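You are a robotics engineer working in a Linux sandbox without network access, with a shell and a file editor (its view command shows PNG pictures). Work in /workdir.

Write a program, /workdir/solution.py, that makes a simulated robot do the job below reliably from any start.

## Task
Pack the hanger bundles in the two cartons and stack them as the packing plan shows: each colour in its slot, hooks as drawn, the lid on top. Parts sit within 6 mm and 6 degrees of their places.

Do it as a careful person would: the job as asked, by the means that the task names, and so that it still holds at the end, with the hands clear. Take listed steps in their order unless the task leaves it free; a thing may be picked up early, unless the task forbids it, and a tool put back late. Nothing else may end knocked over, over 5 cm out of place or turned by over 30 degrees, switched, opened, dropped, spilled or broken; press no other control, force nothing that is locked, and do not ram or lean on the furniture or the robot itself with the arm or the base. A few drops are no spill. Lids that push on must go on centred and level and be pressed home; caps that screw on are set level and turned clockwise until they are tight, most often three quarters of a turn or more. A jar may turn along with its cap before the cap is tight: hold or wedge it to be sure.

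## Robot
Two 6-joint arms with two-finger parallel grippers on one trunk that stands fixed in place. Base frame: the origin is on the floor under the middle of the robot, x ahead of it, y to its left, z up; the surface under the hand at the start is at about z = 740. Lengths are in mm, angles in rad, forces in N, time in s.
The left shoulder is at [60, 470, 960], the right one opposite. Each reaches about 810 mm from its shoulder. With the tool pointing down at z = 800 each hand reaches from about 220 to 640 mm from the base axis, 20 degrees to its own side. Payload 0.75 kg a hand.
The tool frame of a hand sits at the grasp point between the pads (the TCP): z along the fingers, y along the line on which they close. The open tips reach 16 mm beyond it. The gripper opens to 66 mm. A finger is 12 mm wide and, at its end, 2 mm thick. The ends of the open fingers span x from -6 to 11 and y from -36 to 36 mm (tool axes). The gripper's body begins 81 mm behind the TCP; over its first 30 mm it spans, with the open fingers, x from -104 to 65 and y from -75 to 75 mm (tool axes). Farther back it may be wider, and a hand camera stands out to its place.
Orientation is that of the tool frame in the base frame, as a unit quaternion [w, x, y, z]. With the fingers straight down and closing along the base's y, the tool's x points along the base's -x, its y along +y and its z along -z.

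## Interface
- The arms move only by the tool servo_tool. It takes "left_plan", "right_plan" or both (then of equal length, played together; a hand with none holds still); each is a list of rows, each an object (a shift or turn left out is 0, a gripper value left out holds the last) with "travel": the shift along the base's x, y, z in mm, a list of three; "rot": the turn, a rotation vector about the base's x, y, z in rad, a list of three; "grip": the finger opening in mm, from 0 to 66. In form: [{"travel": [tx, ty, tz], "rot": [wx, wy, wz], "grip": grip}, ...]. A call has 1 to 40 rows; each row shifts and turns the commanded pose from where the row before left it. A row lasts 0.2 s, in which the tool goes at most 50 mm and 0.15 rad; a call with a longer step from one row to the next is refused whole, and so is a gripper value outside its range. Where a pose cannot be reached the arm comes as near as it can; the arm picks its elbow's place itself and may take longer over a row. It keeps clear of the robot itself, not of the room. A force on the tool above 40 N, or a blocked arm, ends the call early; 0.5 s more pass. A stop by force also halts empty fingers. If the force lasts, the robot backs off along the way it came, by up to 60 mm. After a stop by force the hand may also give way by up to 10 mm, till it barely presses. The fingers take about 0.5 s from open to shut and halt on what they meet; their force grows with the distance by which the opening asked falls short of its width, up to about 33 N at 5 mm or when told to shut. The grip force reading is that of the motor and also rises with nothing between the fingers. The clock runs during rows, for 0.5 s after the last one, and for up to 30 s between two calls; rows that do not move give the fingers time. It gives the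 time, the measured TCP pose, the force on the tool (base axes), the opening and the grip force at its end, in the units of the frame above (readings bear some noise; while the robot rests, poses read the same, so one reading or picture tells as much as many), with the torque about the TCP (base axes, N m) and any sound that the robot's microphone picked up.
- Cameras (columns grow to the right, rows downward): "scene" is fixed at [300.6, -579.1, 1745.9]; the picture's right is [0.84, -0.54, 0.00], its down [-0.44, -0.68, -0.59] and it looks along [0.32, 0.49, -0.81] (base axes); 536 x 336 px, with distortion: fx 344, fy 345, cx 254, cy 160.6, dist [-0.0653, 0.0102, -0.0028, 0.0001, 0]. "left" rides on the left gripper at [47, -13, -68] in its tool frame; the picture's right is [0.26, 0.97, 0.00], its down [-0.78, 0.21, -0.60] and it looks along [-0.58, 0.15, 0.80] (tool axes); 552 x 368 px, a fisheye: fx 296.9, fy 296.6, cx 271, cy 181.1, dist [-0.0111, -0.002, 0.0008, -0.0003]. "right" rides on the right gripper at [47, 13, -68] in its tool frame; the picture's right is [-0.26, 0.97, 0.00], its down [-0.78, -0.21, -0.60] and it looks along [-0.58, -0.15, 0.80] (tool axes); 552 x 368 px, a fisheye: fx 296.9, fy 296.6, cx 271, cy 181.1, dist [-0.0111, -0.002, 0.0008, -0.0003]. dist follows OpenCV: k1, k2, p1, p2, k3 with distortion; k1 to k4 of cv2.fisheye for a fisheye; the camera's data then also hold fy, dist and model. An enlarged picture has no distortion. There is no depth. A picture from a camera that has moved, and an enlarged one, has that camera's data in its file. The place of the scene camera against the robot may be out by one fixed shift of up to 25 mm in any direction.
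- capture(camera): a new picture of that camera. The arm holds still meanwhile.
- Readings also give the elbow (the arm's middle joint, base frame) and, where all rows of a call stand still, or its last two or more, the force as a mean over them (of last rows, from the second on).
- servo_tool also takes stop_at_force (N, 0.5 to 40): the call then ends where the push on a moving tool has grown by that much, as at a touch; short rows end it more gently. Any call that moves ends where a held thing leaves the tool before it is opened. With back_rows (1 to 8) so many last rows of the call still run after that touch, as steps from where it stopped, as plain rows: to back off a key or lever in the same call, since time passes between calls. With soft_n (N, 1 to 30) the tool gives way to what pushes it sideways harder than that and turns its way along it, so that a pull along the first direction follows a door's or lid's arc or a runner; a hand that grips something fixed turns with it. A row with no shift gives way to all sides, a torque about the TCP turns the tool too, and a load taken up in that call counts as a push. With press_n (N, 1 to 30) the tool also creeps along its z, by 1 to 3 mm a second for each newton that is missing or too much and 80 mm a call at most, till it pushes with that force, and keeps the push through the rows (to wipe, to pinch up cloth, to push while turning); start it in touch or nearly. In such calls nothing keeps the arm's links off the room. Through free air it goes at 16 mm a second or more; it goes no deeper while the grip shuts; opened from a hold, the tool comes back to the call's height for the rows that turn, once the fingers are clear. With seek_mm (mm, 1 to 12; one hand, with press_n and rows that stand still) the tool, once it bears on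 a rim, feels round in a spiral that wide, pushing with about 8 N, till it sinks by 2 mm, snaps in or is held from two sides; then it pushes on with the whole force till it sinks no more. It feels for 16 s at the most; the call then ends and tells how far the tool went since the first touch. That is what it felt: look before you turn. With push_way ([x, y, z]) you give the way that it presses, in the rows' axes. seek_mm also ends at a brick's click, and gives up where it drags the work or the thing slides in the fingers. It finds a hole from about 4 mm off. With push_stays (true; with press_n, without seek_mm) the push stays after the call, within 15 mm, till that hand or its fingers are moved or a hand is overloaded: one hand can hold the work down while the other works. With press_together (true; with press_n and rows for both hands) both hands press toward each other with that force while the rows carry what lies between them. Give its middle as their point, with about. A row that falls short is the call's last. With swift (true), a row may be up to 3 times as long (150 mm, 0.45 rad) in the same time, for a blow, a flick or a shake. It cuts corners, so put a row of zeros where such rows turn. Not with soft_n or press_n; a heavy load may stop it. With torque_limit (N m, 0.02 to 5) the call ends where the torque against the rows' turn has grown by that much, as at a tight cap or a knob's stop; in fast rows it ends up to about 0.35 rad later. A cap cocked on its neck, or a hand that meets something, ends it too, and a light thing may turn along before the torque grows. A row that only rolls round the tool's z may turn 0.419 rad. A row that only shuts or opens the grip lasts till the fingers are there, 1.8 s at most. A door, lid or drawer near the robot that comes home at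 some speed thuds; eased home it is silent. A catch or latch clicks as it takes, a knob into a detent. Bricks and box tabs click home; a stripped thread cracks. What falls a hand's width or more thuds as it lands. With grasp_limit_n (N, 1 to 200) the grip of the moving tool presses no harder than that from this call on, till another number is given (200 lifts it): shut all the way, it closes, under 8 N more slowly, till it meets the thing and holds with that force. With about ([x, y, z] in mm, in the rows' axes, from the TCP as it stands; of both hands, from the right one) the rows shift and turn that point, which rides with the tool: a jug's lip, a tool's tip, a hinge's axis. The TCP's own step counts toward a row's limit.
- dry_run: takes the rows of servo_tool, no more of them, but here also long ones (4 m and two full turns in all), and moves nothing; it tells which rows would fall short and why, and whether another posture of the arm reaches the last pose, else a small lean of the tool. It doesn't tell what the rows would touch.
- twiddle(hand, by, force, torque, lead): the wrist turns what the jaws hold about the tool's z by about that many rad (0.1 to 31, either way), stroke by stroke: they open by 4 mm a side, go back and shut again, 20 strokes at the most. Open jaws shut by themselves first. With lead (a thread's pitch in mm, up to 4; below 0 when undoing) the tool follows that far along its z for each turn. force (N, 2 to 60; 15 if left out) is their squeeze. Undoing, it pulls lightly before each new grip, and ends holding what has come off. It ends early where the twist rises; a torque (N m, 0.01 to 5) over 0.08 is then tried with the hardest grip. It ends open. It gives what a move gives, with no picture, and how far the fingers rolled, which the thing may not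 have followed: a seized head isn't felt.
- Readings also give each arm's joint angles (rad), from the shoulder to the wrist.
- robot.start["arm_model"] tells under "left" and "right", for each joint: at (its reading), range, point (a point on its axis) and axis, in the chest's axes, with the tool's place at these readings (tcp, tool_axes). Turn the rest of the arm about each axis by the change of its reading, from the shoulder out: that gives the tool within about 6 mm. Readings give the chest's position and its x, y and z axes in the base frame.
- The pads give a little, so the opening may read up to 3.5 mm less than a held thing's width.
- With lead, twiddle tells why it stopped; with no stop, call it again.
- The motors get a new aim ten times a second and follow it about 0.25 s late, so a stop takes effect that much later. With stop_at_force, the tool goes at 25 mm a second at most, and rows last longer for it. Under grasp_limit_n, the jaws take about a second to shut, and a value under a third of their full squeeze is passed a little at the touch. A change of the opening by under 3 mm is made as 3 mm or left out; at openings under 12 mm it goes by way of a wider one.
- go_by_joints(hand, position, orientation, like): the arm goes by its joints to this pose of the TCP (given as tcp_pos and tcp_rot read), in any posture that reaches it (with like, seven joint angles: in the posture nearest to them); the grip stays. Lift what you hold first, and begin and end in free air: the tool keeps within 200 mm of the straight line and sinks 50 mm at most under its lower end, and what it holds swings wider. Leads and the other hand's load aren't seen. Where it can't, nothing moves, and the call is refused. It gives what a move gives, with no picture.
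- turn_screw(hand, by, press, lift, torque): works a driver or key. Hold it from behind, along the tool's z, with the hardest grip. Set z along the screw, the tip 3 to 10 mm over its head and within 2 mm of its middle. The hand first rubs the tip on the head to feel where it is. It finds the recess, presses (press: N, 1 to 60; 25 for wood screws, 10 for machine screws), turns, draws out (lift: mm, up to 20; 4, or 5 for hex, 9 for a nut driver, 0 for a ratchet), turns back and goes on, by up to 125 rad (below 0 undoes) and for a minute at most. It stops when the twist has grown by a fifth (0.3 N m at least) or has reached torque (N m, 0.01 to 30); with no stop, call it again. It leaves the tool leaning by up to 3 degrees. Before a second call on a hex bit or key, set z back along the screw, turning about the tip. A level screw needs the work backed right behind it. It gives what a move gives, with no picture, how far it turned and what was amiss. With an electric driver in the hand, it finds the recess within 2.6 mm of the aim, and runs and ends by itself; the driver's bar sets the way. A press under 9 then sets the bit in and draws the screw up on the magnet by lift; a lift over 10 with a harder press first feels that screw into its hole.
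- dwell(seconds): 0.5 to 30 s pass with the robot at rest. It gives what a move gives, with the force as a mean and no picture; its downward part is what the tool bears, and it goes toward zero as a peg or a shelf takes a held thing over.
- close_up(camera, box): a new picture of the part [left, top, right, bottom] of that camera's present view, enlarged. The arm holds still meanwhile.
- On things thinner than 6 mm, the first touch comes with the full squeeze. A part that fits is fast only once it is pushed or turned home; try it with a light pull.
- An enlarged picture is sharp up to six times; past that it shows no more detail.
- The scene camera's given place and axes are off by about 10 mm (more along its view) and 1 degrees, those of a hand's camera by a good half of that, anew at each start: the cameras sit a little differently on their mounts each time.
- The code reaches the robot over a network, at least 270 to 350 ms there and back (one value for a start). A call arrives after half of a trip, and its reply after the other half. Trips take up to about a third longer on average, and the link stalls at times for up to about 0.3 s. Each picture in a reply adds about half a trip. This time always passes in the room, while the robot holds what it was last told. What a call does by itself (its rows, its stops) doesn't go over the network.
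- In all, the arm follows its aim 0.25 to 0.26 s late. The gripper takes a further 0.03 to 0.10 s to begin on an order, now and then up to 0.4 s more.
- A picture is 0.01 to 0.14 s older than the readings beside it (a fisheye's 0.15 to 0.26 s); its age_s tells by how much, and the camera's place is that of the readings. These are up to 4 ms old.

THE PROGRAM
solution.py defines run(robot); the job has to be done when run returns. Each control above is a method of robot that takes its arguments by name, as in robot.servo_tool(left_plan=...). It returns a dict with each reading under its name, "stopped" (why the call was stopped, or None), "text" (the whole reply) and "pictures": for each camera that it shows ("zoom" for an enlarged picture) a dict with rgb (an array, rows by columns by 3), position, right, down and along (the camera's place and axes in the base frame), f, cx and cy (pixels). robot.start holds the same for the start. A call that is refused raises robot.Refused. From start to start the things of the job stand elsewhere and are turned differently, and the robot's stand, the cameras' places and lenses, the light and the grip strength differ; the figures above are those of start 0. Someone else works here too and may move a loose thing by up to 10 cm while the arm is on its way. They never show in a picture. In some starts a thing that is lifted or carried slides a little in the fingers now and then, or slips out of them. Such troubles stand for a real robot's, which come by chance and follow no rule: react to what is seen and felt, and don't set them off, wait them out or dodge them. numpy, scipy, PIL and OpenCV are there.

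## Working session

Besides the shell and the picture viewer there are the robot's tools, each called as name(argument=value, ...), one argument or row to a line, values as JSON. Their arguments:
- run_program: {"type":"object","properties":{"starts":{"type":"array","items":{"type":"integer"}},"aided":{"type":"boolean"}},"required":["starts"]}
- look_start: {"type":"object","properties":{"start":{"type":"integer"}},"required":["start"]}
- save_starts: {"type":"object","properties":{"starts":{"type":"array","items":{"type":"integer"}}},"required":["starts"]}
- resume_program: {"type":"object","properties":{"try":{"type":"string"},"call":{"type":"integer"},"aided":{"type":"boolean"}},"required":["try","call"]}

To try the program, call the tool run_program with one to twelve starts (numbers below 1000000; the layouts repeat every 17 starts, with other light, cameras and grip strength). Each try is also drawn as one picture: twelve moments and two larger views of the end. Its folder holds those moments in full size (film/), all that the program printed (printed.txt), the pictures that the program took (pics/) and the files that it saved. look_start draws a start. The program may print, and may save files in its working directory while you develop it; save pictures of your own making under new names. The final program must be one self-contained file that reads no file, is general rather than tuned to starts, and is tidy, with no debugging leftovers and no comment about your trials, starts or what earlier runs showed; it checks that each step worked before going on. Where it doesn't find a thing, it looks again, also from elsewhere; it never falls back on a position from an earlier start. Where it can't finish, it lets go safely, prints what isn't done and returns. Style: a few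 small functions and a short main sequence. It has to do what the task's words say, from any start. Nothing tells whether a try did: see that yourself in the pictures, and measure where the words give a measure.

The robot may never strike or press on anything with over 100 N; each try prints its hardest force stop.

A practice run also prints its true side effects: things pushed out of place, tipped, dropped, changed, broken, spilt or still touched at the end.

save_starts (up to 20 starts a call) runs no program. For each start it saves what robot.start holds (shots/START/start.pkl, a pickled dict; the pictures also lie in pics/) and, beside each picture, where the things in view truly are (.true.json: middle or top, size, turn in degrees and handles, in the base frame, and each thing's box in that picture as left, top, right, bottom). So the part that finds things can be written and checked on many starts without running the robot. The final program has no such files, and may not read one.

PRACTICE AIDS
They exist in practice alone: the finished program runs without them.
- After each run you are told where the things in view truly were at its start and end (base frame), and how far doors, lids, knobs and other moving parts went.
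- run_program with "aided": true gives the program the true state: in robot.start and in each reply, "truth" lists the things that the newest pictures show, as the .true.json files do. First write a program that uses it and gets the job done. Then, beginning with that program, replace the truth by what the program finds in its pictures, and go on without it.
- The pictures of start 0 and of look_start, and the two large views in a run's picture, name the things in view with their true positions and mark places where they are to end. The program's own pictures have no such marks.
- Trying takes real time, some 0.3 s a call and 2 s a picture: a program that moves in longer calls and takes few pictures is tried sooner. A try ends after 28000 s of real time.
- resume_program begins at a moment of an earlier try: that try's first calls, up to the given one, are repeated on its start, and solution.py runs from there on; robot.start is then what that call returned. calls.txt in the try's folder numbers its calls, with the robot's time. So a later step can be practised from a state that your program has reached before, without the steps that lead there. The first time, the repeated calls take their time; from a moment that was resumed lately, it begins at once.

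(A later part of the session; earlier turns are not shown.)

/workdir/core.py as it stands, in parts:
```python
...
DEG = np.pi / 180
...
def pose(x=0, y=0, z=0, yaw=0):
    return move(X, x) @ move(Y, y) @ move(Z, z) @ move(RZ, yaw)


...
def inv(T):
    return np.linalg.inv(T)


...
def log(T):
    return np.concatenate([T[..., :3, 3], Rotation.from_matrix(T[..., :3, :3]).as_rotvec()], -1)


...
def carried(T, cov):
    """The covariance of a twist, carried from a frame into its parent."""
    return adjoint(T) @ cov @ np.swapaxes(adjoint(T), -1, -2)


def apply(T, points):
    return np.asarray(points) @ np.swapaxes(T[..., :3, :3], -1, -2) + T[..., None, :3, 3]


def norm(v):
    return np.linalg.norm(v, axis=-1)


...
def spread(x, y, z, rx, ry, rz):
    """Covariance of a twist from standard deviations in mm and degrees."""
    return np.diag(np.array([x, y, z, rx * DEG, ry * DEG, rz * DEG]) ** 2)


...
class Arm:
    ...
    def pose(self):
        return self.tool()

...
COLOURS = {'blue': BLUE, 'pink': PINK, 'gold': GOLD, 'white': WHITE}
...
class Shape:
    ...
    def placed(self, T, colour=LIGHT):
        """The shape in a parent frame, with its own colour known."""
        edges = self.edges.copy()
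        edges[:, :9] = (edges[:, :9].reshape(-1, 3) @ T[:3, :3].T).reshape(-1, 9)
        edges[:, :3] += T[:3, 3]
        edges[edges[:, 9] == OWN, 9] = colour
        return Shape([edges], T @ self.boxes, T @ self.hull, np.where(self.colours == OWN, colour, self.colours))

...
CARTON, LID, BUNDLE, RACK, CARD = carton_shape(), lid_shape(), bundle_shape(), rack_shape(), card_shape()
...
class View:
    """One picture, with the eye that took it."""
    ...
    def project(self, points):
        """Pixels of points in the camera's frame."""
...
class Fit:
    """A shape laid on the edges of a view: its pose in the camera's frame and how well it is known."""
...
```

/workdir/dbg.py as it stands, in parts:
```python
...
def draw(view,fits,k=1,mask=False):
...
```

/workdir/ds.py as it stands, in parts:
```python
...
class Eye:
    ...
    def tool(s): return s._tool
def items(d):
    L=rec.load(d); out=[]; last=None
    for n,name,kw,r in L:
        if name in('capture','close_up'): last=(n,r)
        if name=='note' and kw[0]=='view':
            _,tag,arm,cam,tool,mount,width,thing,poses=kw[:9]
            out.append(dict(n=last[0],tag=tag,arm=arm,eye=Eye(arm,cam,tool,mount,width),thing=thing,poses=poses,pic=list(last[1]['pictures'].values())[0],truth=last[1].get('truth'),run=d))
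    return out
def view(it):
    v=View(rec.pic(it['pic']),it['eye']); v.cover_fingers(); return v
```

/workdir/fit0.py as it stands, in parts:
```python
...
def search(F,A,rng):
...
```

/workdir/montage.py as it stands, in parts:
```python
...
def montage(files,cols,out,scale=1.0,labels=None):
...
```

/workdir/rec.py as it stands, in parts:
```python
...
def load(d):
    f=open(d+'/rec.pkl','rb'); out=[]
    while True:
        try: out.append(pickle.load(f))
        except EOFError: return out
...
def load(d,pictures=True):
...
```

```bash
cd /workdir; cat devlog.py e6.py build.py rec.py ds.py show.py
```

```text
import time,traceback,os
from rec import Recorder
from lay import layout
np.set_printoptions(precision=1,suppress=True,linewidth=190)
def tpose(t): return pose(t['centre'][0],t['centre'][1],t['centre'][2]-t['size'][2]/2,t['yaw']*DEG)
def xyz(T): return np.r_[T[:3,3],Rotation.from_matrix(T[:3,:3]).as_euler('ZYX',degrees=True)]
def tw(v): return np.r_[v[:3],v[3:]/DEG]
def sh(v): return '['+' '.join(f'{x:.1f}' for x in v)+']'
MID={BUNDLE:63.5,CARTON:76,LID:25}
_Fit=Fit
class Fit(_Fit):
    last=None
    def __init__(s,*a,**k): _Fit.__init__(s,*a,**k); Fit.last=s
class Logged(Scene):
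    tag='survey'; focus=None; ready=False
    def __init__(s,robot):
        s.r=Recorder(robot); s.f=open('log.txt','w'); s.o=''; s.t0=time.process_time(); Scene.__init__(s,s.r)
        L=layout(int(os.getcwd().split('start')[-1])%17); s.L=L; s.true_racks=[]
        for sg in(1,-1):
            b=sorted([t for t in L if 'bundle' in t['name'] and t['centre'][1]*sg>0],key=lambda t:t['centre'][0])
            c=np.array([t['centre'] for t in b]); idx=[0,1,2,3,4,5,6] if len(b)==7 else [0,2,3,4,5,6] if norm(c[1]-c[0])>40 else [0,1,2,3,4,6]
            s.true_racks.append(np.polyfit(np.array(idx)-3,c[:,:2],1)[1])
    def say(s,t): print(f"{s.r.n:3d} {s.r.clock:4.0f}",t,file=s.f,flush=True)
    def gauge(s):
        a=np.array(sorted([r.pose()[:2,3] for r in s.racks],key=lambda p:-p[1])); b=np.array(s.true_racks)
        ang=lambda p:np.arctan2(*(p[0]-p[1])[::-1]); return pose(*b.mean(0),0,ang(b)-ang(a))@pose(*-a.mean(0))
    def true(s,thing,L=None):
        if 'truth' not in s.r.last and not L: return None,''
        T=s.gauge()@thing.pose(); c=apply(T,[(0,0,MID[thing.shape])])[0]
        key=thing.colour or {'lower':'yellow','upper':'green'}.get(thing.name.split()[0],'lid')
        L=[t for t in L or s.r.last['truth'] if key in t['name']]
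        if not L: return None,'unlisted'
        t=min(L,key=lambda t:norm(np.array(t['centre'])-c)); e=T[:3,:3].T@(np.array(t['centre'])-c); dy=wrap(t['yaw']*DEG-yaw_of(T))/DEG
        if thing.shape is LID: dy=(dy+90)%180-90
        if key=='white' and norm(e)>45: return None,'unlisted?'
        z=apply(T,thing.shape.feet)[:,2]; s.err=e,dy
        return t,f"err {sh(e)} yaw {dy:.1f} tilt {t['tilt']}/{np.degrees(np.arccos(min(1,T[2,2]))):.1f} low {t['foot_top_z'][0]:.0f}/{z.min():.0f}"
    def sight(s,view,thing,*a):
        ok=Scene.sight(s,view,thing,*a); f=Fit.last
        if (f.count>=25 and (not s.ready or thing in (s.focus or ()))) or a or (not ok and thing.misses and len(f.edges)>80): s.o+=f" {'+' if ok else '-'}{thing.name[:3]} {f.share:.2f}/{f.count}"+'!'*(thing.misses*(not a))
        if a: s.say(f'    try {thing.name} {xyz(thing.pose())[:4]} {s.o}'); s.o=''
        return ok
    def study(s,view):
        s.o+=f' |{view.eye.name[0]}'; Scene.study(s,view); a=view.eye; hand=a in s.arms
        if s.focus: s.o+=' v'+sh([s.survey.vagueness(t.base,t.shape.feet) for t in s.focus])
        elif not s.ready or s.missing: s.say(f'   {s.o}'); s.o=''
        s.r.note('view',s.tag,a.name,view.pose(),hand and a.tool(),hand and a.mount(),hand and a.width,getattr(s,'subject',None),[(t.name,t.pose()) for t in s.things],s.gauge() if s.ready else None); return view
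    def lose(s,t):
        s.say(f'!!! lose {t.name}'); Scene.lose(s,t)
    def measure(s,arm,precision,*things):
        s.focus=things; s.o=''; old=[t.pose() for t in things]
        try: Scene.measure(s,arm,precision,*things)
        finally:
            s.say(f'  {s.tag}{s.o}'); s.o=''; s.focus=None
            for t,T in zip(things,old): s.say(f'      {t.name[:5]} moved {sh(tw(log(inv(T)@t.pose())))} {s.true(t)[1]}')
    def take_stock(s):
        plan=Scene.take_stock(s); s.ready=True; worst=0; bad=0
        for t in s.things:
            if t.shape in MID:
                u,o=s.true(t,s.L)
                if u and not(t.colour=='white' and norm(s.err[0])>20):
                    worst=max(worst,norm(s.err[0]))
                    if norm(s.err[0])>3 or abs(s.err[1])>2: s.say(f'BAD {t.name} {o}'); bad+=1
        ok=plan==[['blue','blue','pink','white','white','gold','gold'],['white','blue','gold','gold','pink','pink','white']]
        s.say(f"SURVEY views {list(s.views_taken.values())} worst {worst:.1f} bad {bad} plan {ok} hooks {dict(s.votes['hooks'])} cpu {time.process_time()-s.t0:.0f}"); return plan
    def first_move(s,thing,goals,stops):
        arm,g,sts=Scene.first_move(s,thing,goals,stops); st=sts[1]; w=st.poses(); s.subject=s.things.index(thing)
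        s.say(f"{thing.name}: {arm.name} tilt {np.degrees(np.arccos(-g[2,2])):.0f} roll {np.arcsin(g[2,1])/DEG:.0f} at {g[:2,3].round()} from {xyz(thing.pose())[:2].round()} -> {'GOAL' if st in goals else 'stop'} {xyz(w[0])[:4].round()} aside {st.aside:.0f}")
        return arm,g,sts
class LoggedPacker(Packer):
    def check(p,arm,thing,precision,support=None):
        s=p.scene; s.tag={1.3:'before',1.5:'near',2.5:'held'}.get(precision) if support is None else 'over' if thing.base is arm else 'after'
        if thing.shape is BUNDLE and support is None and s.tag!='near': s.look(arm); s.o=''
        try: Packer.check(p,arm,thing,precision,support)
        finally:
            if thing.shape is BUNDLE and s.tag!='near' or thing.base is arm and not p.holds(arm,thing): s.say(f'  {s.tag} w {arm.width} {s.true(thing)[1]}')
    def lower(p,arm,thing,hover,rest):
        s=p.scene; e0=apply(inv(hover@thing.offset)@thing.pose(),thing.shape.feet)-thing.shape.feet
        ok=Packer.lower(p,arm,thing,hover,rest); e=log(inv(rest@thing.offset)@thing.pose())
        s.say(f"  {'down' if ok else '!! STANDS'} from {sh(abs(e0).max(0))} to {sh(tw(e))} w {arm.width} f {s.r.last[arm.name+'_force']} {s.true(thing)[1]}"); return ok
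    def see_bundle(p,arm,thing):
        s=p.scene; s.tag='after'; v=s.look(arm); s.o=''; s.say(f'  after {s.true(thing)[1]} {dict((str(k),n) for k,n in s.colours(v,thing).items())}')
    def recover(p,arm,thing,stops):
        s=p.scene; s.say(f'!!! RECOVER {sys.exc_info()[1]} width {arm.width} {s.true(thing)[1]}'); Packer.recover(p,arm,thing,stops)
        if thing.shape is BUNDLE and thing.misses and 'truth' in s.r.last:
            s.r.dwell(seconds=1); s.tag='lost'; s.look(arm); s.zoom(thing.centre()+grid((-200,200),(-200,200),0)); s.r.capture(camera='scene'); G=s.gauge()
            L=[t for t in s.r.last['truth'] if thing.colour in t['name'] and all(norm(np.array(t['centre'][:2])-(G@o.pose())[:2,3])>8 for o in s.things if o is not thing and o.colour==thing.colour)]
            s.say(f'!!! believed {xyz(G@thing.pose())} lies {[(t["centre"],t["yaw"],t["tilt"],t["foot_top_z"]) for t in L]}')
            if not L or L[0]['tilt']>8: raise SystemError('bundle lies badly')
            T=inv(G)@tpose(L[0]); thing.rest_on(min(s.racks+s.cartons,key=lambda r:norm((r.pose()-T)[:2,3])),T); thing.misses=0
import sys; sys.path.insert(0,'/workdir')
exec(open('/workdir/devlog.py').read())
def run(robot):
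    s=Logged(robot)
    try: do_job(s,LoggedPacker(s)); s.say('DONE'); print('done')
    except Exception as e: s.say(f'TROUBLE {traceback.format_exc()}'); print('TROUBLE',e)
    s.r.capture(camera='scene')
import sys,glob
parts=sorted(glob.glob('/workdir/src/[0-9]*.py'))
s=''.join(open(p).read() for p in parts)
open('/workdir/core.py','w').write(s)
for t in sys.argv[1:]: s+='\n\n'+open(t).read()
open('/workdir/solution.py','w').write(s)
"""dev only: record / replay the robot"""
import pickle,copy,glob,numpy as np,cv2,time
def strip(r):
    r=dict(r); r['pictures']={k:{a:b for a,b in v.items() if a!='rgb'} for k,v in r.get('pictures',{}).items()}; r.pop('text',None); return r
class Recorder:
    def __init__(s,robot):
        s.r=robot; s.start=robot.start; s.Refused=robot.Refused; s.f=open('rec.pkl','wb'); s.n=0; s.last=robot.start; s.clock=0; s.put('start',{},robot.start)
    def put(s,name,kw,r):
        x=strip(r)
        if r.get('stopped') or 'sound' in r.get('text','').lower() or 'heard' in r.get('text','').lower(): x['text']=r.get('text')
        pickle.dump((s.n,name,kw,x),s.f); s.f.flush()
    def note(s,*a): pickle.dump((s.n,'note',a,None),s.f); s.f.flush()
    def __getattr__(s,name):
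        def call(**kw):
            s.n+=1
            r=getattr(s.r,name)(**kw); s.put(name,kw,r); s.last=r; s.clock=r.get('clock',s.clock); return r
        return call
def load(d):
    f=open(d+'/rec.pkl','rb'); out=[]
    while True:
        try: out.append(pickle.load(f))
        except EOFError: return out
def fill(d,n,r):
    r=dict(r); r['pictures']={k:dict(v,rgb=cv2.imread(f'{d}/pics/{n:03d}_{k}.png')[...,::-1].copy()) for k,v in r['pictures'].items()}; return r
def load(d,pictures=True):
    f=open(d+'/rec.pkl','rb'); out=[]
    while True:
        try: out.append(pickle.load(f))
        except Exception: break
    files=[p for p in sorted(glob.glob(d+'/pics/*.png'),key=lambda p:int(p.split('/')[-1].split('_')[0])) if '/000_' not in p]
    for n,name,kw,r in out:
        for k,v in (r or {}).get('pictures',{}).items():
            v['file']=f'{d}/pics/000_{k}.png' if name=='start' else files.pop(0)
            assert v['file'].endswith(k+'.png'),(v['file'],k)
    return out
def pic(v): return dict(v,rgb=cv2.imread(v['file'])[...,::-1].copy())
"""views of an aided recording, with the believed poses at that time"""
from dbg import *
class Eye:
    def __init__(s,name,cam,tool,mount,width): s.name,s.cam,s._tool,s._mount,s.width,s.q=name,cam,tool,mount,width,np.zeros(6)
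    def camera(s,q): return s.cam,None
    def mount(s): return s._mount
    def tool(s): return s._tool
def items(d):
    L=rec.load(d); out=[]; last=None
    for n,name,kw,r in L:
        if name in('capture','close_up'): last=(n,r)
        if name=='note' and kw[0]=='view':
            _,tag,arm,cam,tool,mount,width,thing,poses=kw[:9]
            out.append(dict(n=last[0],tag=tag,arm=arm,eye=Eye(arm,cam,tool,mount,width),thing=thing,poses=poses,pic=list(last[1]['pictures'].values())[0],truth=last[1].get('truth'),run=d))
    return out
def view(it):
    v=View(rec.pic(it['pic']),it['eye']); v.cover_fingers(); return v
"""show.py run n1 n2 ... : montage of the pictures taken at these call numbers (as in log.txt)"""
import sys,rec; from montage import montage
d=sys.argv[1]; ns=[int(a) for a in sys.argv[2:] if a[0]!='-']; L=rec.load(d); F=[]
if '-r' in sys.argv: ns=range(ns[0],ns[1]+1)
for n,name,kw,r in L:
    if n in ns and name in('capture','close_up'): F.append((n,list(r['pictures'].values())[0]['file']))
montage([f for n,f in F],min(3,len(F)),'v/a.png',1 if len(F)<7 else .85,[n for n,f in F]); print([n for n,f in F])
Table axis aligned 1300x800, front edge x=200/250/300. Card foot 420 wide (A3?), >=20 behind lid, overlaps y-range of cartons in 7/13 -> detect it as a Shape.
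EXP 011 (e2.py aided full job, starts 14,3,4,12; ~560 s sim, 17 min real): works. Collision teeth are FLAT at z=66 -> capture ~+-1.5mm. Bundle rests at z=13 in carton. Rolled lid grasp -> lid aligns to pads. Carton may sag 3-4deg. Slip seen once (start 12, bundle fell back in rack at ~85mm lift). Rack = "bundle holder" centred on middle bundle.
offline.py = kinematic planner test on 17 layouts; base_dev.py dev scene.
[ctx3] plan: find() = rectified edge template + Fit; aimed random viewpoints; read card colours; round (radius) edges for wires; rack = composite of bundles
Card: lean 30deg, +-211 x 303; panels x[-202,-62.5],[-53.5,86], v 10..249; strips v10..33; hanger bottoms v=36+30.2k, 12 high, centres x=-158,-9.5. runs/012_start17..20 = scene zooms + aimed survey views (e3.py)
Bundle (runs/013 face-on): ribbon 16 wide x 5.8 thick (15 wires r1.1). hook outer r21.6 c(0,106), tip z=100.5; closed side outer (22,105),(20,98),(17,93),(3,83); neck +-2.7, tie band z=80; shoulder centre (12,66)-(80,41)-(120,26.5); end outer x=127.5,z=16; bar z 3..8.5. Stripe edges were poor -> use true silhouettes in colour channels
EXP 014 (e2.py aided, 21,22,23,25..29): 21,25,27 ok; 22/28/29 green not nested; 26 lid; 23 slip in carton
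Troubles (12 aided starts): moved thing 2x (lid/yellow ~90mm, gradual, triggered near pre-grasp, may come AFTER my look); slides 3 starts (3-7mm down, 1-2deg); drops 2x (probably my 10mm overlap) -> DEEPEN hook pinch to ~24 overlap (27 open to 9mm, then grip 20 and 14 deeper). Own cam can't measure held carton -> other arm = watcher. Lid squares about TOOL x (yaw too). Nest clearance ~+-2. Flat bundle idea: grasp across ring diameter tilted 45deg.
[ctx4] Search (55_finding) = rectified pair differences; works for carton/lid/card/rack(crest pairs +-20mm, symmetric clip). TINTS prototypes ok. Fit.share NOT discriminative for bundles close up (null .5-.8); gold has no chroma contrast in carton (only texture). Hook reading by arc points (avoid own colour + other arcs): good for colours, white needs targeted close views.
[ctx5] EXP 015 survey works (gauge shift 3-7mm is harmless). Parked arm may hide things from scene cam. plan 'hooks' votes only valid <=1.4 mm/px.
```

```bash
cd /workdir; cat dbg.py montage.py lay.py | head -70; cat offline.py; grep -c . runs/016_start3*/log.txt; grep -B3 -A12 '^.\{9\}lid:' runs/016_start30/log.txt | cut -c1-200 | head -40
```

```text
from core import *
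import pickle,time,os,sys
from montage import montage
np.set_printoptions(precision=2,suppress=True,linewidth=190)
def tw(v): return np.r_[v[:3],v[3:]/DEG]
def draw(view,fits,k=1,mask=False):
    im=cv2.resize(view.picture['rgb'][...,::-1],None,fx=k,fy=k,interpolation=cv2.INTER_CUBIC)
    if mask:
        cs,_=cv2.findContours(cv2.resize(view.covered,None,fx=k,fy=k),cv2.RETR_LIST,cv2.CHAIN_APPROX_SIMPLE); cv2.drawContours(im,cs,-1,(255,0,255),1)
    for f in fits:
        if len(f.edges)==0: continue
        u,n,_=trace(view,f.edges,f.pose); d=nearest_steps(view,f.edges,u,n,2)
        for p,e in zip(u,d): cv2.circle(im,tuple(np.round((p+.5)*k-.5).astype(int)),1,(0,255,0) if abs(e)<.9 else (0,0,255),-1)
    return im
def tpose(t): return pose(t['centre'][0],t['centre'][1],t['centre'][2]-t['size'][2]/2,t['yaw']*DEG)
def xyz(T): return np.r_[T[:3,3],Rotation.from_matrix(T[:3,:3]).as_euler('ZYX',degrees=True)]
import rec
def calibrated(d,verbose=False):
    """aided recording -> survey, list of (n, view, truth)"""
    L=rec.load(d)
    class R: start=L[0][3]
    arms={h:Arm(R,h) for h in ('left','right')}; cam=SceneCamera(R.start['pictures']['scene']); S=Survey(list(arms.values())+[cam]); last=R.start; B={}; out=[]
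    for n,name,kw,r in L:
        if name=='servo_tool': last=r
        if name not in ('capture','close_up'): continue
        h=kw['camera']; a=arms.get(h,cam)
        if h in arms: a.read(last)
        v=View(rec.pic(list(r['pictures'].values())[0]),a); v.width=getattr(a,'width',0); v.n=n; v.truth=r['truth']; out.append(v)
        if h in arms:
            if a.width>40 and name=='capture': sight_fingers(S,v); S.solve()
            v.cover_fingers()
        now=[]
        for t in r['truth']:
            if 'carton' in t['name'] and t['tilt']==0 and t['foot_top_z'][0] in (740,884,870):
                k=(t['name'],*t['centre'],t['yaw']); B.setdefault(k,(Place(tpose(t),spread(.4,.4,.2,.02,.02,.3)),LID if 'lid' in t['name'] else CARTON)); now.append(B[k])
        for pl,sh in now:
            Z,cov=S.expect(v,pl); f=Fit(v,sh,Z,cov,[(inv(v.pose())@p2.pose(),s2.boxes) for p2,s2 in now if p2 is not pl])
            if f.share>.6 and f.count>50: S.add(f,pl); S.solve()
    return S,out
def rectify(v,T,us,vs,ax=(0,2),level=0,gain=1):
    P=np.full((len(vs),len(us),3),float(level)); P[...,ax[0]]=us[None]; P[...,ax[1]]=vs[:,None]
    u=v.project(apply(inv(v.pose())@T,P)).astype(np.float32); im=cv2.remap(v.picture['rgb'][...,::-1],u,None,cv2.INTER_CUBIC); im=np.clip(im*float(gain),0,255).astype(np.uint8)
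    for g in range(-200,201,20):
        for arr,vert in ((us,1),(vs,0)):
            i=int(np.argmin(abs(arr-g)))
            if abs(arr[i]-g)<.3:
                sl=(slice(None,None,3),i) if vert else (i,slice(None,None,3)); im[sl]=(0,255,0) if g else (0,0,255)
                cv2.putText(im,str(g),(i+2,10) if vert else (0,i-2),0,.4,(0,255,255))
    return im
import sys,cv2,numpy as np
def montage(files,cols,out,scale=1.0,labels=None):
    ims=[cv2.imread(f) if isinstance(f,str) else f for f in files]
    h=max(i.shape[0] for i in ims); w=max(i.shape[1] for i in ims)
    rows=(len(ims)+cols-1)//cols
    M=np.zeros((rows*h,cols*w,3),np.uint8)
    for k,i in enumerate(ims):
        i=i.copy()
        if labels: cv2.putText(i,str(labels[k]),(3,14),cv2.FONT_HERSHEY_SIMPLEX,0.5,(0,255,0),1)
        M[k//cols*h:k//cols*h+i.shape[0],k%cols*w:k%cols*w+i.shape[1]]=i
    if scale!=1: M=cv2.resize(M,None,fx=scale,fy=scale,interpolation=cv2.INTER_CUBIC if scale>1 else cv2.INTER_AREA)
    cv2.imwrite(out,M)
if __name__=='__main__':
    montage(sys.argv[4:],int(sys.argv[2]),sys.argv[1],float(sys.argv[3]),labels=[f.split('/')[-1] for f in sys.argv[4:]])
import json,glob,numpy as np
def layout(s):
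    T={}
    for f in sorted(glob.glob(f'/workdir/shots/{s}/**/*.true.json',recursive=True)):
        d=json.load(open(f))
        for t in (d if isinstance(d,list) else d.get('things',d)):
            T[(t['name'],tuple(np.round(t.get('centre',t.get('middle')))))]=t
from core import *
import pickle,sys,time
from lay import layout
def tpose(t): return pose(t['centre'][0],t['centre'][1],t['centre'][2]-t['size'][2]/2,t['yaw']*DEG)
def xyz(T): return np.r_[T[:3,3],Rotation.from_matrix(T[:3,:3]).as_euler('ZYX',degrees=True)]
np.set_printoptions(precision=1,suppress=True,linewidth=190)
class N: rows=calls=moves=0; thick=0
def follow(s,path,speed=42,grip=None,rest=0): N.rows+=len(s.paced(np.vstack([s.q,path]),speed)); N.calls+=1; s.q=np.array(path[-1])
def grip(s,w): N.calls+=2; s.width=w or N.thick
Arm.follow=follow; Arm.grip=grip
class Off(Scene):
    def measure(s,*a): pass
    def explore(s): pass
    def take_stock(s):
        L=s.L; J=lambda T:T@pose(*RANDOM.normal(0,s.jit,2),0,RANDOM.normal(0,s.jit/200))
        g=lambda n:tpose([t for t in L if n in t['name']][0]); s.missing=[]; s.marks=[]
        for t,n in zip(s.cartons+[s.lid],('yellow','green','lid')): t.base=Place(J(g(n)),RESTING); t.name=n
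        s.card.base=Place(pose(*g('lid')[:3,3])@pose(140,20,0,-np.pi/2),RESTING)
        for sg,rack in zip((1,-1),s.racks):
            b=sorted([t for t in L if 'bundle' in t['name'] and t['centre'][1]*sg>0],key=lambda t:t['centre'][0])
            c=np.array([t['centre'] for t in b]); idx=[0,1,2,3,4,5,6] if len(b)==7 else [0,2,3,4,5,6] if norm(c[1]-c[0])>40 else [0,1,2,3,4,6]
            k=np.polyfit(np.array(idx)-3,c[:,:2],1); rack.base=Place(J(pose(*k[1],740,np.arctan2(k[0,1],k[0,0])-np.pi/2)),RESTING)
            for i in range(7):
                t=b[idx.index(i)] if i in idx else dict(name='white hanger bundle',yaw=-90); c=t['name'].split()[0]
                s.stock.append(Thing(c+f" {'LR'[sg<0]}{i}",BUNDLE,rack,RACK_SLOTS[i]@move(RZ,np.pi*(t['yaw']>0)),c))
        corners=surface(s.hulls()[len(FIXED):],400)[:,:2]; s.table=np.array([corners.min(0),corners.max(0)])
        return [['blue','blue','pink','white','white','gold','gold'],['white','blue','gold','gold','pink','pink','white']]
    def first_move(s,thing,goals,stops):
        t=time.time(); arm,g,sts=Scene.first_move(s,thing,goals,stops); st=sts[1]; w=st.poses(); N.thick=thing.shape.thick; N.moves+=1
        if V>1 or V and thing.shape is not BUNDLE: print(f"   {thing.name}: {arm.name} tilt {np.degrees(np.arccos(-g[2,2])):.0f} roll {np.arcsin(g[2,1])/DEG:.0f} at {g[:2,3].round()} -> {'GOAL' if st in goals else 'stop'} {xyz(w[0])[:4].round()} aside {st.aside:.0f} up {sts[0].ways[2][2,3]:.0f},{w[2][2,3]-w[0][2,3]:.0f} ({time.time()-t:.1f}s)")
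        return arm,g,sts
class P(Packer):
    def see_bundle(s,*a): pass
V=sys.argv.count('-v'); Off.jit=sum(float(a[2:]) for a in sys.argv if a[:2]=='-j')
if __name__=='__main__':
  for k in [int(a) for a in sys.argv[1:] if a[0]!='-'] or range(17):
    class R: start=pickle.load(open(f'shots/{k}/start.pkl','rb'))
    s=Off(R); s.L=layout(k); t=time.time(); N.rows=N.calls=N.moves=0
    try: do_job(s,P(s)); print(k,f'ok {time.time()-t:.0f}s rows {N.rows} calls {N.calls} moves {N.moves}',flush=True)
    except Trouble as e: print(k,'FAILED',e,flush=True)
runs/016_start30/log.txt:1647
runs/016_start31/log.txt:237
runs/016_start32/log.txt:209
runs/016_start33/log.txt:173
443  769   over w 13.4 err [0.6 0.0 0.7] yaw 0.1 tilt 1/0.5 low 1053/1053
448  778   down from [0.3 0.8 1.5] to [0.3 2.0 3.5 0.2 -0.8 0.2] w 13.4 f [3.0, -1.2, 5.9] err [-0.2 -0.2 0.2] yaw -0.2 tilt 1/0.8 low 924/925
451  781   after err [0.0 -0.5 0.6] yaw 0.1 tilt 0/0.0 low 897/897 {'white': 3}
451  781 lid: left tilt 36 roll 8 at [-3.  0.] from [640. 289.] -> GOAL [ 387.    6. 1013.   91.] aside 0
453  787   before |l +lid 1.00/103 v[0.9]
453  787       lid moved [-0.6 0.3 0.0 -0.1 0.0 0.1] err [0.6 -0.3 0.1] yaw -0.5 tilt 0/0.0 low 740/740
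455  789   near |l +lid 1.00/72 v[1.3]
455  789       lid moved [-0.2 0.1 0.1 -0.0 -0.0 -0.0] err [0.8 -0.4 0.0] yaw -0.5 tilt 0/0.0 low 740/740
459  794   held |l +lid 0.92/49 v[2.2]
459  794       lid moved [0.4 -3.7 1.0 -4.8 -0.1 4.8] err [0.1 -0.6 0.2] yaw 0.3 tilt 5/4.9 low 821/820
467  814   over |l +lid 1.00/53 v[1.8 2.1] |s +upp 1.00/27 +lid 1.00/150 v[0.8 2.0] |r -upp 0.17/39! +lid 0.94/199 v[0.7 2.0] |r -upp 0.15/27!! +lid 0.94/127 v[0.6 2.0]
467  814       lid moved [-0.9 0.0 -1.3 0.1 -0.0 0.1] err [0.6 -0.1 -3.8] yaw 0.0 tilt 0/0.2 low 1044/1048
467  814       upper moved [-1.0 -0.4 0.2 0.1 -0.0 0.1] err [0.2 -1.0 -0.0] yaw -0.0 tilt 0/0.0 low 884/884
467  814 !!! RECOVER the upper carton is not seen where it should be width 13.1 err [0.6 -0.1 -3.8] yaw 0.0 tilt 0/0.2 low 1044/1048
470  819 !!! lose upper carton
470  819 !!! lose lid
```

```bash
cd /workdir; python3 build.py; cat > t30.py <<'E'
from ds import *
I=items('runs/016_start30'); ims=[]
for it in I:
    if 459<it['n']<=467:
        v=view(it) if it['arm']!='scene' else View(rec.pic(it['pic']),it['eye'])
        P=dict(it['poses']); C=inv(v.pose())
        fs=[Fit(v,sh,C@P[n],spread(1.5,1.5,.4,.1,.1,.5),np.vstack([C@P[m]@s2.boxes for m,s2 in(('lid',LID),('upper carton',CARTON),('lower carton',CARTON)) if m!=n])) for n,sh in(('lid',LID),('upper carton',CARTON),('lower carton',CARTON))]
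        print(it['n'],[(round(f.share,2),f.count) for f in fs]); ims.append(draw(v,fs,1))
montage(ims,2,'v/a.png',1.3)
E
python3 t30.py
```

```text
461 [(np.float64(1.0), np.int64(53)), (0, 0), (0, 0)]
462 [(np.float64(0.77), np.int64(187)), (np.float64(0.9), np.int64(28)), (np.float64(0.73), np.int64(37))]
464 [(np.float64(0.85), np.int64(206)), (np.float64(0.14), np.int64(26)), (np.float64(0.39), np.int64(53))]
466 [(np.float64(0.7), np.int64(117)), (np.float64(0.15), np.int64(26)), (np.float64(0.52), np.int64(35))]
```

View /workdir/v/a.png

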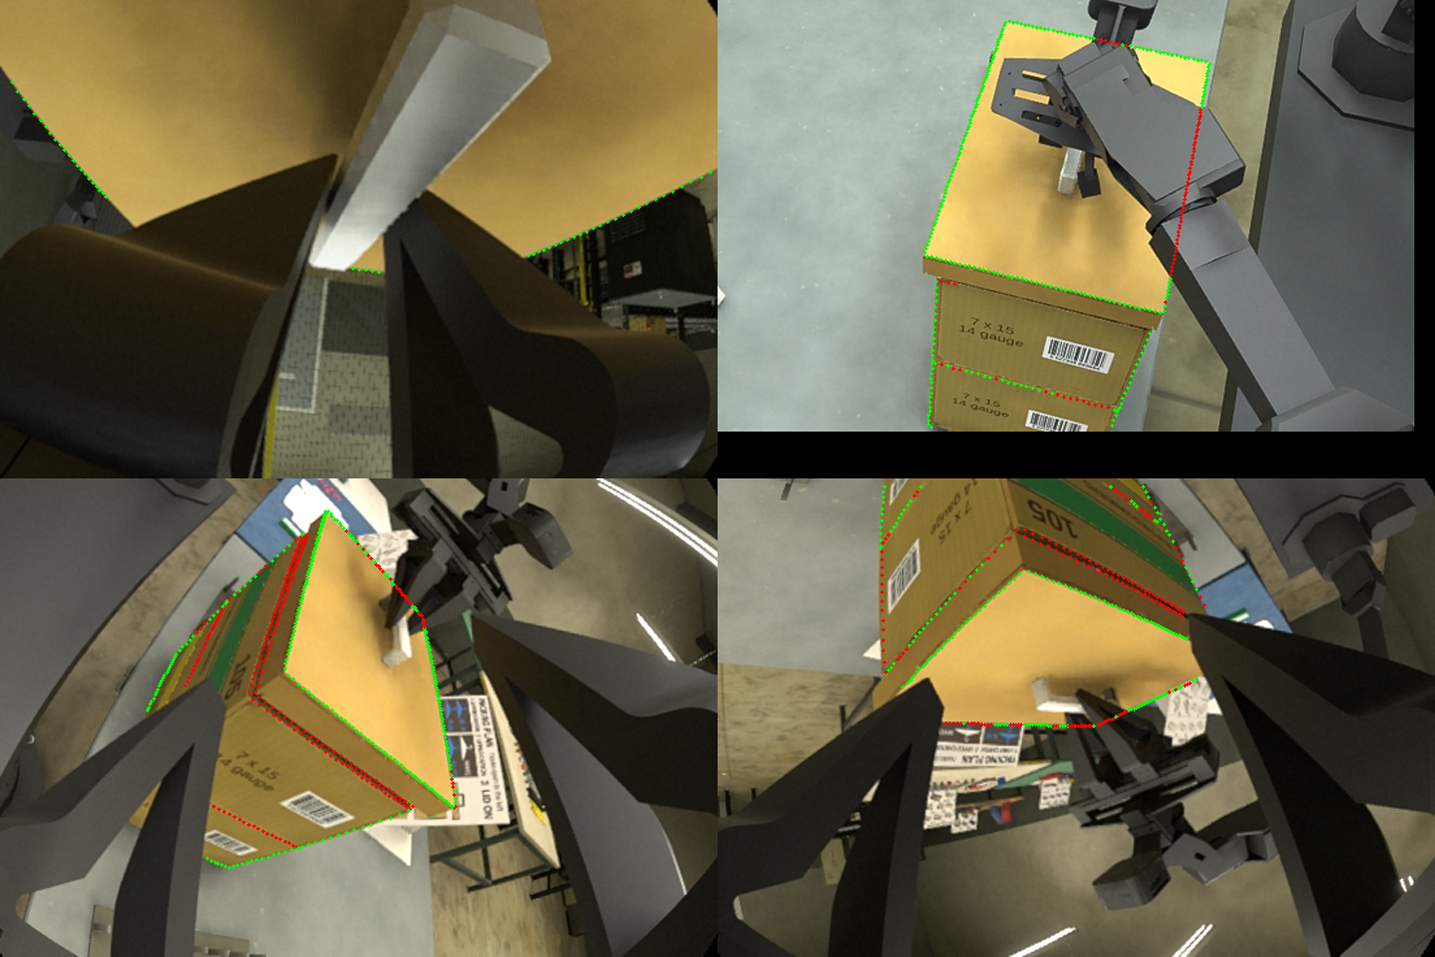

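```bash
cd /workdir; export OMP_NUM_THREADS=1; cat > t31.py <<'E'
from ds import *
import re
rows=[]
for st in (30,31,32,33):
    d=f'runs/016_start{st}'; I=items(d)
    logl=[l for l in open(d+'/log.txt') if re.search(r'(held|over) w ',l)]
    for it in I:
        if it['tag'] in('held','over') and it['arm']!='scene' and it['thing'] is not None and 'bundle' in it['poses'][it['thing']][0] and it['eye'].width<20:
            name,T=it['poses'][it['thing']]; col=name.split()[0]; v=view(it); C=inv(v.pose())
            l=[l for l in logl if int(l.split()[0])>=it['n'] and it['tag'] in l][0]; m=re.search(r'err \[(.*?)\] yaw (\S+) tilt (\S+) low (\S+)',l)
            if not m: continue
            e=np.array(m.group(1).split(),float); off=inv(it['eye'].tool())@T
            cov=carried(inv(off),spread(3.5,.5,3.5,.2,2,.3))
            f=Fit(v,BUNDLE.placed(np.eye(4),COLOURS[col]),C@T,cov); D=inv(C@T)@f.pose; got=apply(D,[(0,0,63.5)])[0]-(0,0,63.5)
            sd=np.sqrt(np.diag(inv(f.weight*min(1,40/max(f.count,1))+inv(cov)))) if f.count else np.zeros(6)
            rows.append((st,it['n'],it['tag'],col,np.degrees(np.arccos(-off[2,2])),*e,*got,log(D)[4]/DEG,f.share,f.count))
            if '-v' in sys.argv or norm(e[[0,2]])>2.5 or norm((got-e)[[0,2]])>3: print(st,it['n'],it['tag'],col,f'tilt {rows[-1][4]:.0f} true',e,m.group(3),m.group(4),'got',got.round(1),f'ry {log(D)[4]/DEG:.1f} share {f.share:.2f}/{f.count}',sd[[0,2]].round(1))
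R=np.array([r[4:] for r in rows],float); print(len(R),'true sd',R[:,1:4].std(0),'resid sd',(R[:,4:7]-R[:,1:4]).std(0),'mean',(R[:,4:7]-R[:,1:4]).mean(0),'ry sd',R[:,7].std())
E
python3 t31.py | cut -c1-170 | tail -42
```

```text
30 95 over blue tilt 28 true [-2.1 -0.3  0.7] 2/0.5 903/906 got [1.7 0.3 1.9] ry 0.0 share 0.67/41 [2.5 0.5]
30 153 over white tilt 28 true [-1.1 -0.4  0.6] 0/0.5 909/908 got [2.4 0.  1.4] ry -0.7 share 0.79/48 [2.1 0.4]
30 311 held white tilt 0 true [0.1 0.7 0. ] 0/0.5 882/882 got [-1.6 -0.4  2.7] ry 0.4 share 0.68/46 [0.8 0.5]
30 329 over white tilt 41 true [-0.2 -0.9  0.5] 0/0.3 1053/1053 got [-3.3  0.4  1.1] ry 1.2 share 0.66/55 [1.5 0.3]
30 356 held blue tilt 41 true [ 0.1 -1.2  0.9] 0/0.4 884/883 got [-3.7 -1.   2.4] ry 1.9 share 0.65/54 [1.6 0.3]
30 358 over blue tilt 41 true [ 0.3 -1.8  0.3] 1/0.2 1054/1055 got [-3.6 -1.3  2.2] ry 1.4 share 0.58/50 [1.5 0.4]
30 390 over gold tilt 28 true [-0.9 -0.6  0.2] 0/0.2 1051/1052 got [-0.8 -0.5 -4.1] ry 0.1 share 0.23/18 [2.8 0.8]
31 193 over gold tilt 20 true [-0.3  1.7  5.1] 2/0.3 912/909 got [-1.7 -0.1  0.3] ry 0.2 share 0.46/36 [3.  0.4]
31 200 over gold tilt 20 true [0.1 0.8 8.3] 1/1.8 898/889 got [ 0.5 -0.4  0.7] ry 0.0 share 0.51/39 [3.4 1.3]
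31 264 over blue tilt 35 true [ 0.4 -0.6 -0.7] 0/0.2 1052/1053 got [-1.8 -0.3  1.5] ry 0.2 share 0.46/55 [3.5 0.5]
31 319 over pink tilt 35 true [-0.8 -0.2 -0.7] 0/0.1 1054/1055 got [ 2.4 -0.5  0.9] ry -1.0 share 0.34/36 [3.1 0.4]
31 353 over white tilt 28 true [-1.6  1.1  4.3] 2/0.4 1056/1052 got [ 0.3 -0.3 -1. ] ry 0.0 share 0.24/24 [3.1 0.7]
31 359 over white tilt 28 true [1.8 0.9 5.9] 4/1.6 1037/1038 got [ 0.6  0.4 -1.4] ry 0.1 share 0.49/53 [3.7 1.6]
32 146 over gold tilt 20 true [ 2.2 -0.1  1.8] 2/0.3 902/905 got [3.1 0.1 1.4] ry -0.1 share 0.21/11 [3.4 1.3]
32 183 over white tilt 10 true [-0.4 -0.6  0.2] 1/0.7 910/910 got [-4.1  0.8  1.2] ry 1.3 share 0.79/37 [2.6 1.4]
32 200 held pink tilt 10 true [-2.7  0.3  0.9] 0/0.8 808/808 got [ 0.  -0.  -0.3] ry 0.5 share 0.09/4 [3.6 0.9]
32 202 over pink tilt 10 true [-2.8  0.1  0.3] 0/0.2 910/910 got [-3.1  0.3  0.5] ry 0.4 share 0.36/17 [2.9 0.8]
32 216 held blue tilt 10 true [1.2 1.5 0.5] 1/0.6 810/810 got [ 1.5  0.2 -2.6] ry -0.2 share 0.19/9 [3.3 0.9]
32 317 held pink tilt 35 true [-0.8  1.   0.7] 1/0.8 881/881 got [2.8 0.7 1.7] ry -1.4 share 0.58/68 [3.1 0.5]
33 107 over blue tilt 35 true [0.1 0.3 3.1] 0/0.4 912/909 got [ 0.7 -0.1 -0.3] ry -0.0 share 0.42/30 [1.2 0.6]
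92 true sd [0.89 0.74 1.27] resid sd [1.67 0.74 1.72] mean [ 0.07 -0.05 -0.45] ry sd 0.646157514422507
```

```bash
cd /workdir; awk '$1>=100 && $1<=175' runs/016_start33/log.txt | cut -c1-190 | grep -v 'lower moved' | head -50; cat > t32.py <<'E'
from ds import *
d=sys.argv[1]; a,b=map(int,sys.argv[2:4]); L=rec.load(d)
for n,name,kw,r in L:
    if a<=n<=b and name=='servo_tool':
        h='left' if 'left_plan' in kw else 'right'; rows=kw[h+'_plan']; tr=np.sum([x.get('travel',[0,0,0]) for x in rows],0)
        print(n,h[0],len(rows),tr.round(1),[x['grip'] for x in rows if 'grip' in x],np.array(r[h+'_tcp_pos']),np.array(r[h+'_force']),np.array(r[h+'_torque']),r[h+'_width'],r[h+'_grasp_force'],r['stopped'] or '')
E
python3 t32.py runs/016_start33 153 168
```

```text
100  228   before w 26.8 err [-1.9 -0.0 0.2] yaw -0.7 tilt 0/0.0 low 744/744
105  235   held w 13.9 err [-1.6 -0.5 0.0] yaw -0.7 tilt 0/0.3 low 885/885
107  239   over |r +low 0.96/99 v[1.1]
107  239   over w 12.9 err [0.1 0.3 3.1] yaw 0.3 tilt 0/0.4 low 912/909
111  246   down from [0.5 0.5 1.8] to [-0.5 0.7 0.7 0.1 0.0 -0.0] w 12.9 f [2.1, 2.9, 1.4] err [0.4 -1.0 3.1] yaw 0.2 tilt 0/0.1 low 781/779
114  249   after err [-0.1 -0.9 0.7] yaw 0.3 tilt 0/0.0 low 753/753 {'blue': 4}
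114  249 pink bundle: right tilt 28 roll 0 at [ 4. -0.] from [ 507. -234.] -> GOAL [382.  54. 779. -90.] aside -24
116  252   before w 27.0 err [1.1 0.0 0.3] yaw -0.7 tilt 0/0.0 low 744/744
126  265   held w 14.4 err [1.1 -0.8 0.6] yaw -0.5 tilt 0/0.2 low 883/883
128  269   over |r +low 0.97/111 v[0.9]
128  269   over w 14.4 err [0.5 -0.7 0.4] yaw -0.8 tilt 1/0.6 low 907/907
131  275   down from [0.5 0.4 0.5] to [-0.7 -0.4 0.9 -0.2 0.2 0.2] w 14.4 f [2.7, 3.0, 1.7] err [1.4 -1.7 0.6] yaw 0.1 tilt 0/0.3 low 780/780
134  278   after err [1.0 -2.0 0.5] yaw 0.3 tilt 0/0.0 low 753/753 {'pink': 4, 'gold': 1}
134  278 white bundle: right tilt 28 roll 0 at [ 4. -0.] from [ 478. -236.] -> GOAL [358.  55. 779. -90.] aside 0
136  282   before w 27.4 err [0.7 -0.0 0.2] yaw -0.7 tilt 0/0.0 low 744/744
141  288   held w 13.5 err [0.8 0.8 0.8] yaw -0.7 tilt 0/0.3 low 812/812
143  292   over |r +low 0.97/111 v[0.9]
143  292   over w 13.5 err [0.5 0.0 0.0] yaw -0.8 tilt 1/0.6 low 907/908
146  298   down from [0.0 0.7 0.1] to [1.1 -1.0 -0.7 -0.2 -0.2 -0.0] w 13.5 f [2.2, 2.3, 2.3] err [0.1 -0.1 0.3] yaw -0.6 tilt 1/0.3 low 777/778
149  301   after err [1.1 -1.1 0.7] yaw -0.7 tilt 0/0.0 low 753/753 {'white': 4, 'gold': 1}
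149  301 white bundle: right tilt 28 roll 0 at [ 4. -0.] from [ 362. -241.] -> GOAL [334.  55. 779. -90.] aside 0
151  304   before w 27.6 unlisted?
156  312   held w 13.7 unlisted?
158  316   over |r +low 0.93/111 v[0.9]
158  316   over w 12.9 unlisted?
160  321 !!! RECOVER the right arm was stopped: stopped in row 5 (right hand): the force on the tool passed its limit at 41 N (the readings are from after the stop); the commanded pose is no
162  326   over w 11.2 unlisted?
165  331   !! STANDS from [0.2 0.6 0.8] to [1.4 6.7 27.9 1.4 0.9 -0.1] w 11.0 f [1.1, -6.4, 15.1] unlisted?
166  332   over w 10.6 unlisted?
172  337 !!! believed [ 501.  -235.4  797.9  -87.1   -0.8   -1.1] lies []
172  337 TROUBLE Traceback (most recent call last):
153 r 2 [ -0.    6.7 -11.6] [20.0] [ 363.6 -248.1  863.9] [ 0.3 -1.3  3.4] [-0.01  0.21  0.18] 20.3 0.1 
154 r 1 [0 0 0] [0.0] [ 363.5 -247.5  863. ] [-1.3 -2.4  6.4] [-0.09  0.25  0.19] 13.9 33.1 
155 r 9 [ -0.6   1.1 161.1] [] [ 361.9 -246.2 1006.2] [-1.  0. -8.] [ 0.13 -0.17 -0.17] 13.7 33.0 
157 r 12 [-27.8 293.1  12.9] [] [ 336.1   45.6 1025.4] [ -8.4 -13.2  -7.2] [ 0.17 -0.02 -0.04] 12.9 33.4 
159 r 7 [ -0.2   0.3 -99.8] [] [333.8  56.8 978.3] [ 0.8  4.6 25.9] [-0.53 -0.17  0.07] 11.6 33.0 
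160 r 5 [  3.5 -10.4 -33.9] [] [334.2  57.  978.5] [2.4 3.8 3.8] [-0.28  0.05  0.09] 11.2 33.0 stopped in row 5 (right hand): the force on the tool passed its limit at 41 N (the readings are from after the stop); the commanded pose is now the measured one
161 r 5 [-4.  -9.7 75.2] [] [ 331.    49.8 1028.5] [-1.2  0.4 -8.2] [ 0.27 -0.08 -0.06] 11.2 33.3 
162 r 14 [ 179.  -288.8 -137.5] [] [ 508.3 -241.4  925.5] [3.  0.5 0.9] [-0.06  0.26  0.16] 11.2 33.2 
163 r 2 [ 0.3  0.1 -6.6] [] [ 508.6 -241.   919. ] [2.5 0.  1.3] [-0.05  0.23  0.19] 11.2 33.0 
164 r 3 [  0.3  -0.2 -15. ] [] [ 510.2 -242.1  908. ] [ 1.7 -0.9  5.3] [0.04 0.29 0.19] 11.0 33.2 
165 r 3 [ -1.9   2.8 -18.1] [] [ 512.9 -244.3  901.3] [ 1.1 -6.4 15.1] [0.53 0.4  0.32] 11.0 33.0 
166 r 3 [-0.3  2.6 55.9] [] [ 504.8 -239.   917.1] [-2.4 -1.1 -7.2] [ 0.11 -0.15 -0.12] 10.6 32.9 
167 r 1 [0 0 0] [24.0] [ 505.6 -238.7  922. ] [ 3.4  0.3 -2.4] [-0.06  0.06  0.13] 23.8 0.0 
168 r 5 [ -1.  -29.8  54. ] [] [ 506.  -265.1  975. ] [-2.3  0.2 -4.8] [ 0.03 -0.19 -0.13] 23.8 0.0 
```

```bash
cd /workdir; cat > t33.py <<'E'
from ds import *
d=sys.argv[1]; ns=list(map(int,sys.argv[2:])); I=items(d); ims=[]
for it in I:
    if it['n'] in ns:
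        v=view(it) if it['arm']!='scene' else View(rec.pic(it['pic']),it['eye'])
        name,T=it['poses'][it['thing']]; im=v.picture['rgb'][...,::-1].copy(); im=cv2.resize(im,None,fx=1.5,fy=1.5,interpolation=cv2.INTER_CUBIC)
        for nm,P in it['poses']:
            if 'bundle' in nm and norm((P-T)[:2,3])<60:
                for p in v.project(apply(inv(v.pose())@P,BUNDLE.edges[:,:3])): cv2.circle(im,tuple(np.round((p+.5)*1.5-.5).astype(int).tolist()),1,(0,255,0) if P is T else (255,0,255),-1)
        ims.append(im)
montage(ims,2,'v/a.png',1,ns)
E
python3 t33.py runs/016_start33 143 149 156 158
```

```text
(no output)
```

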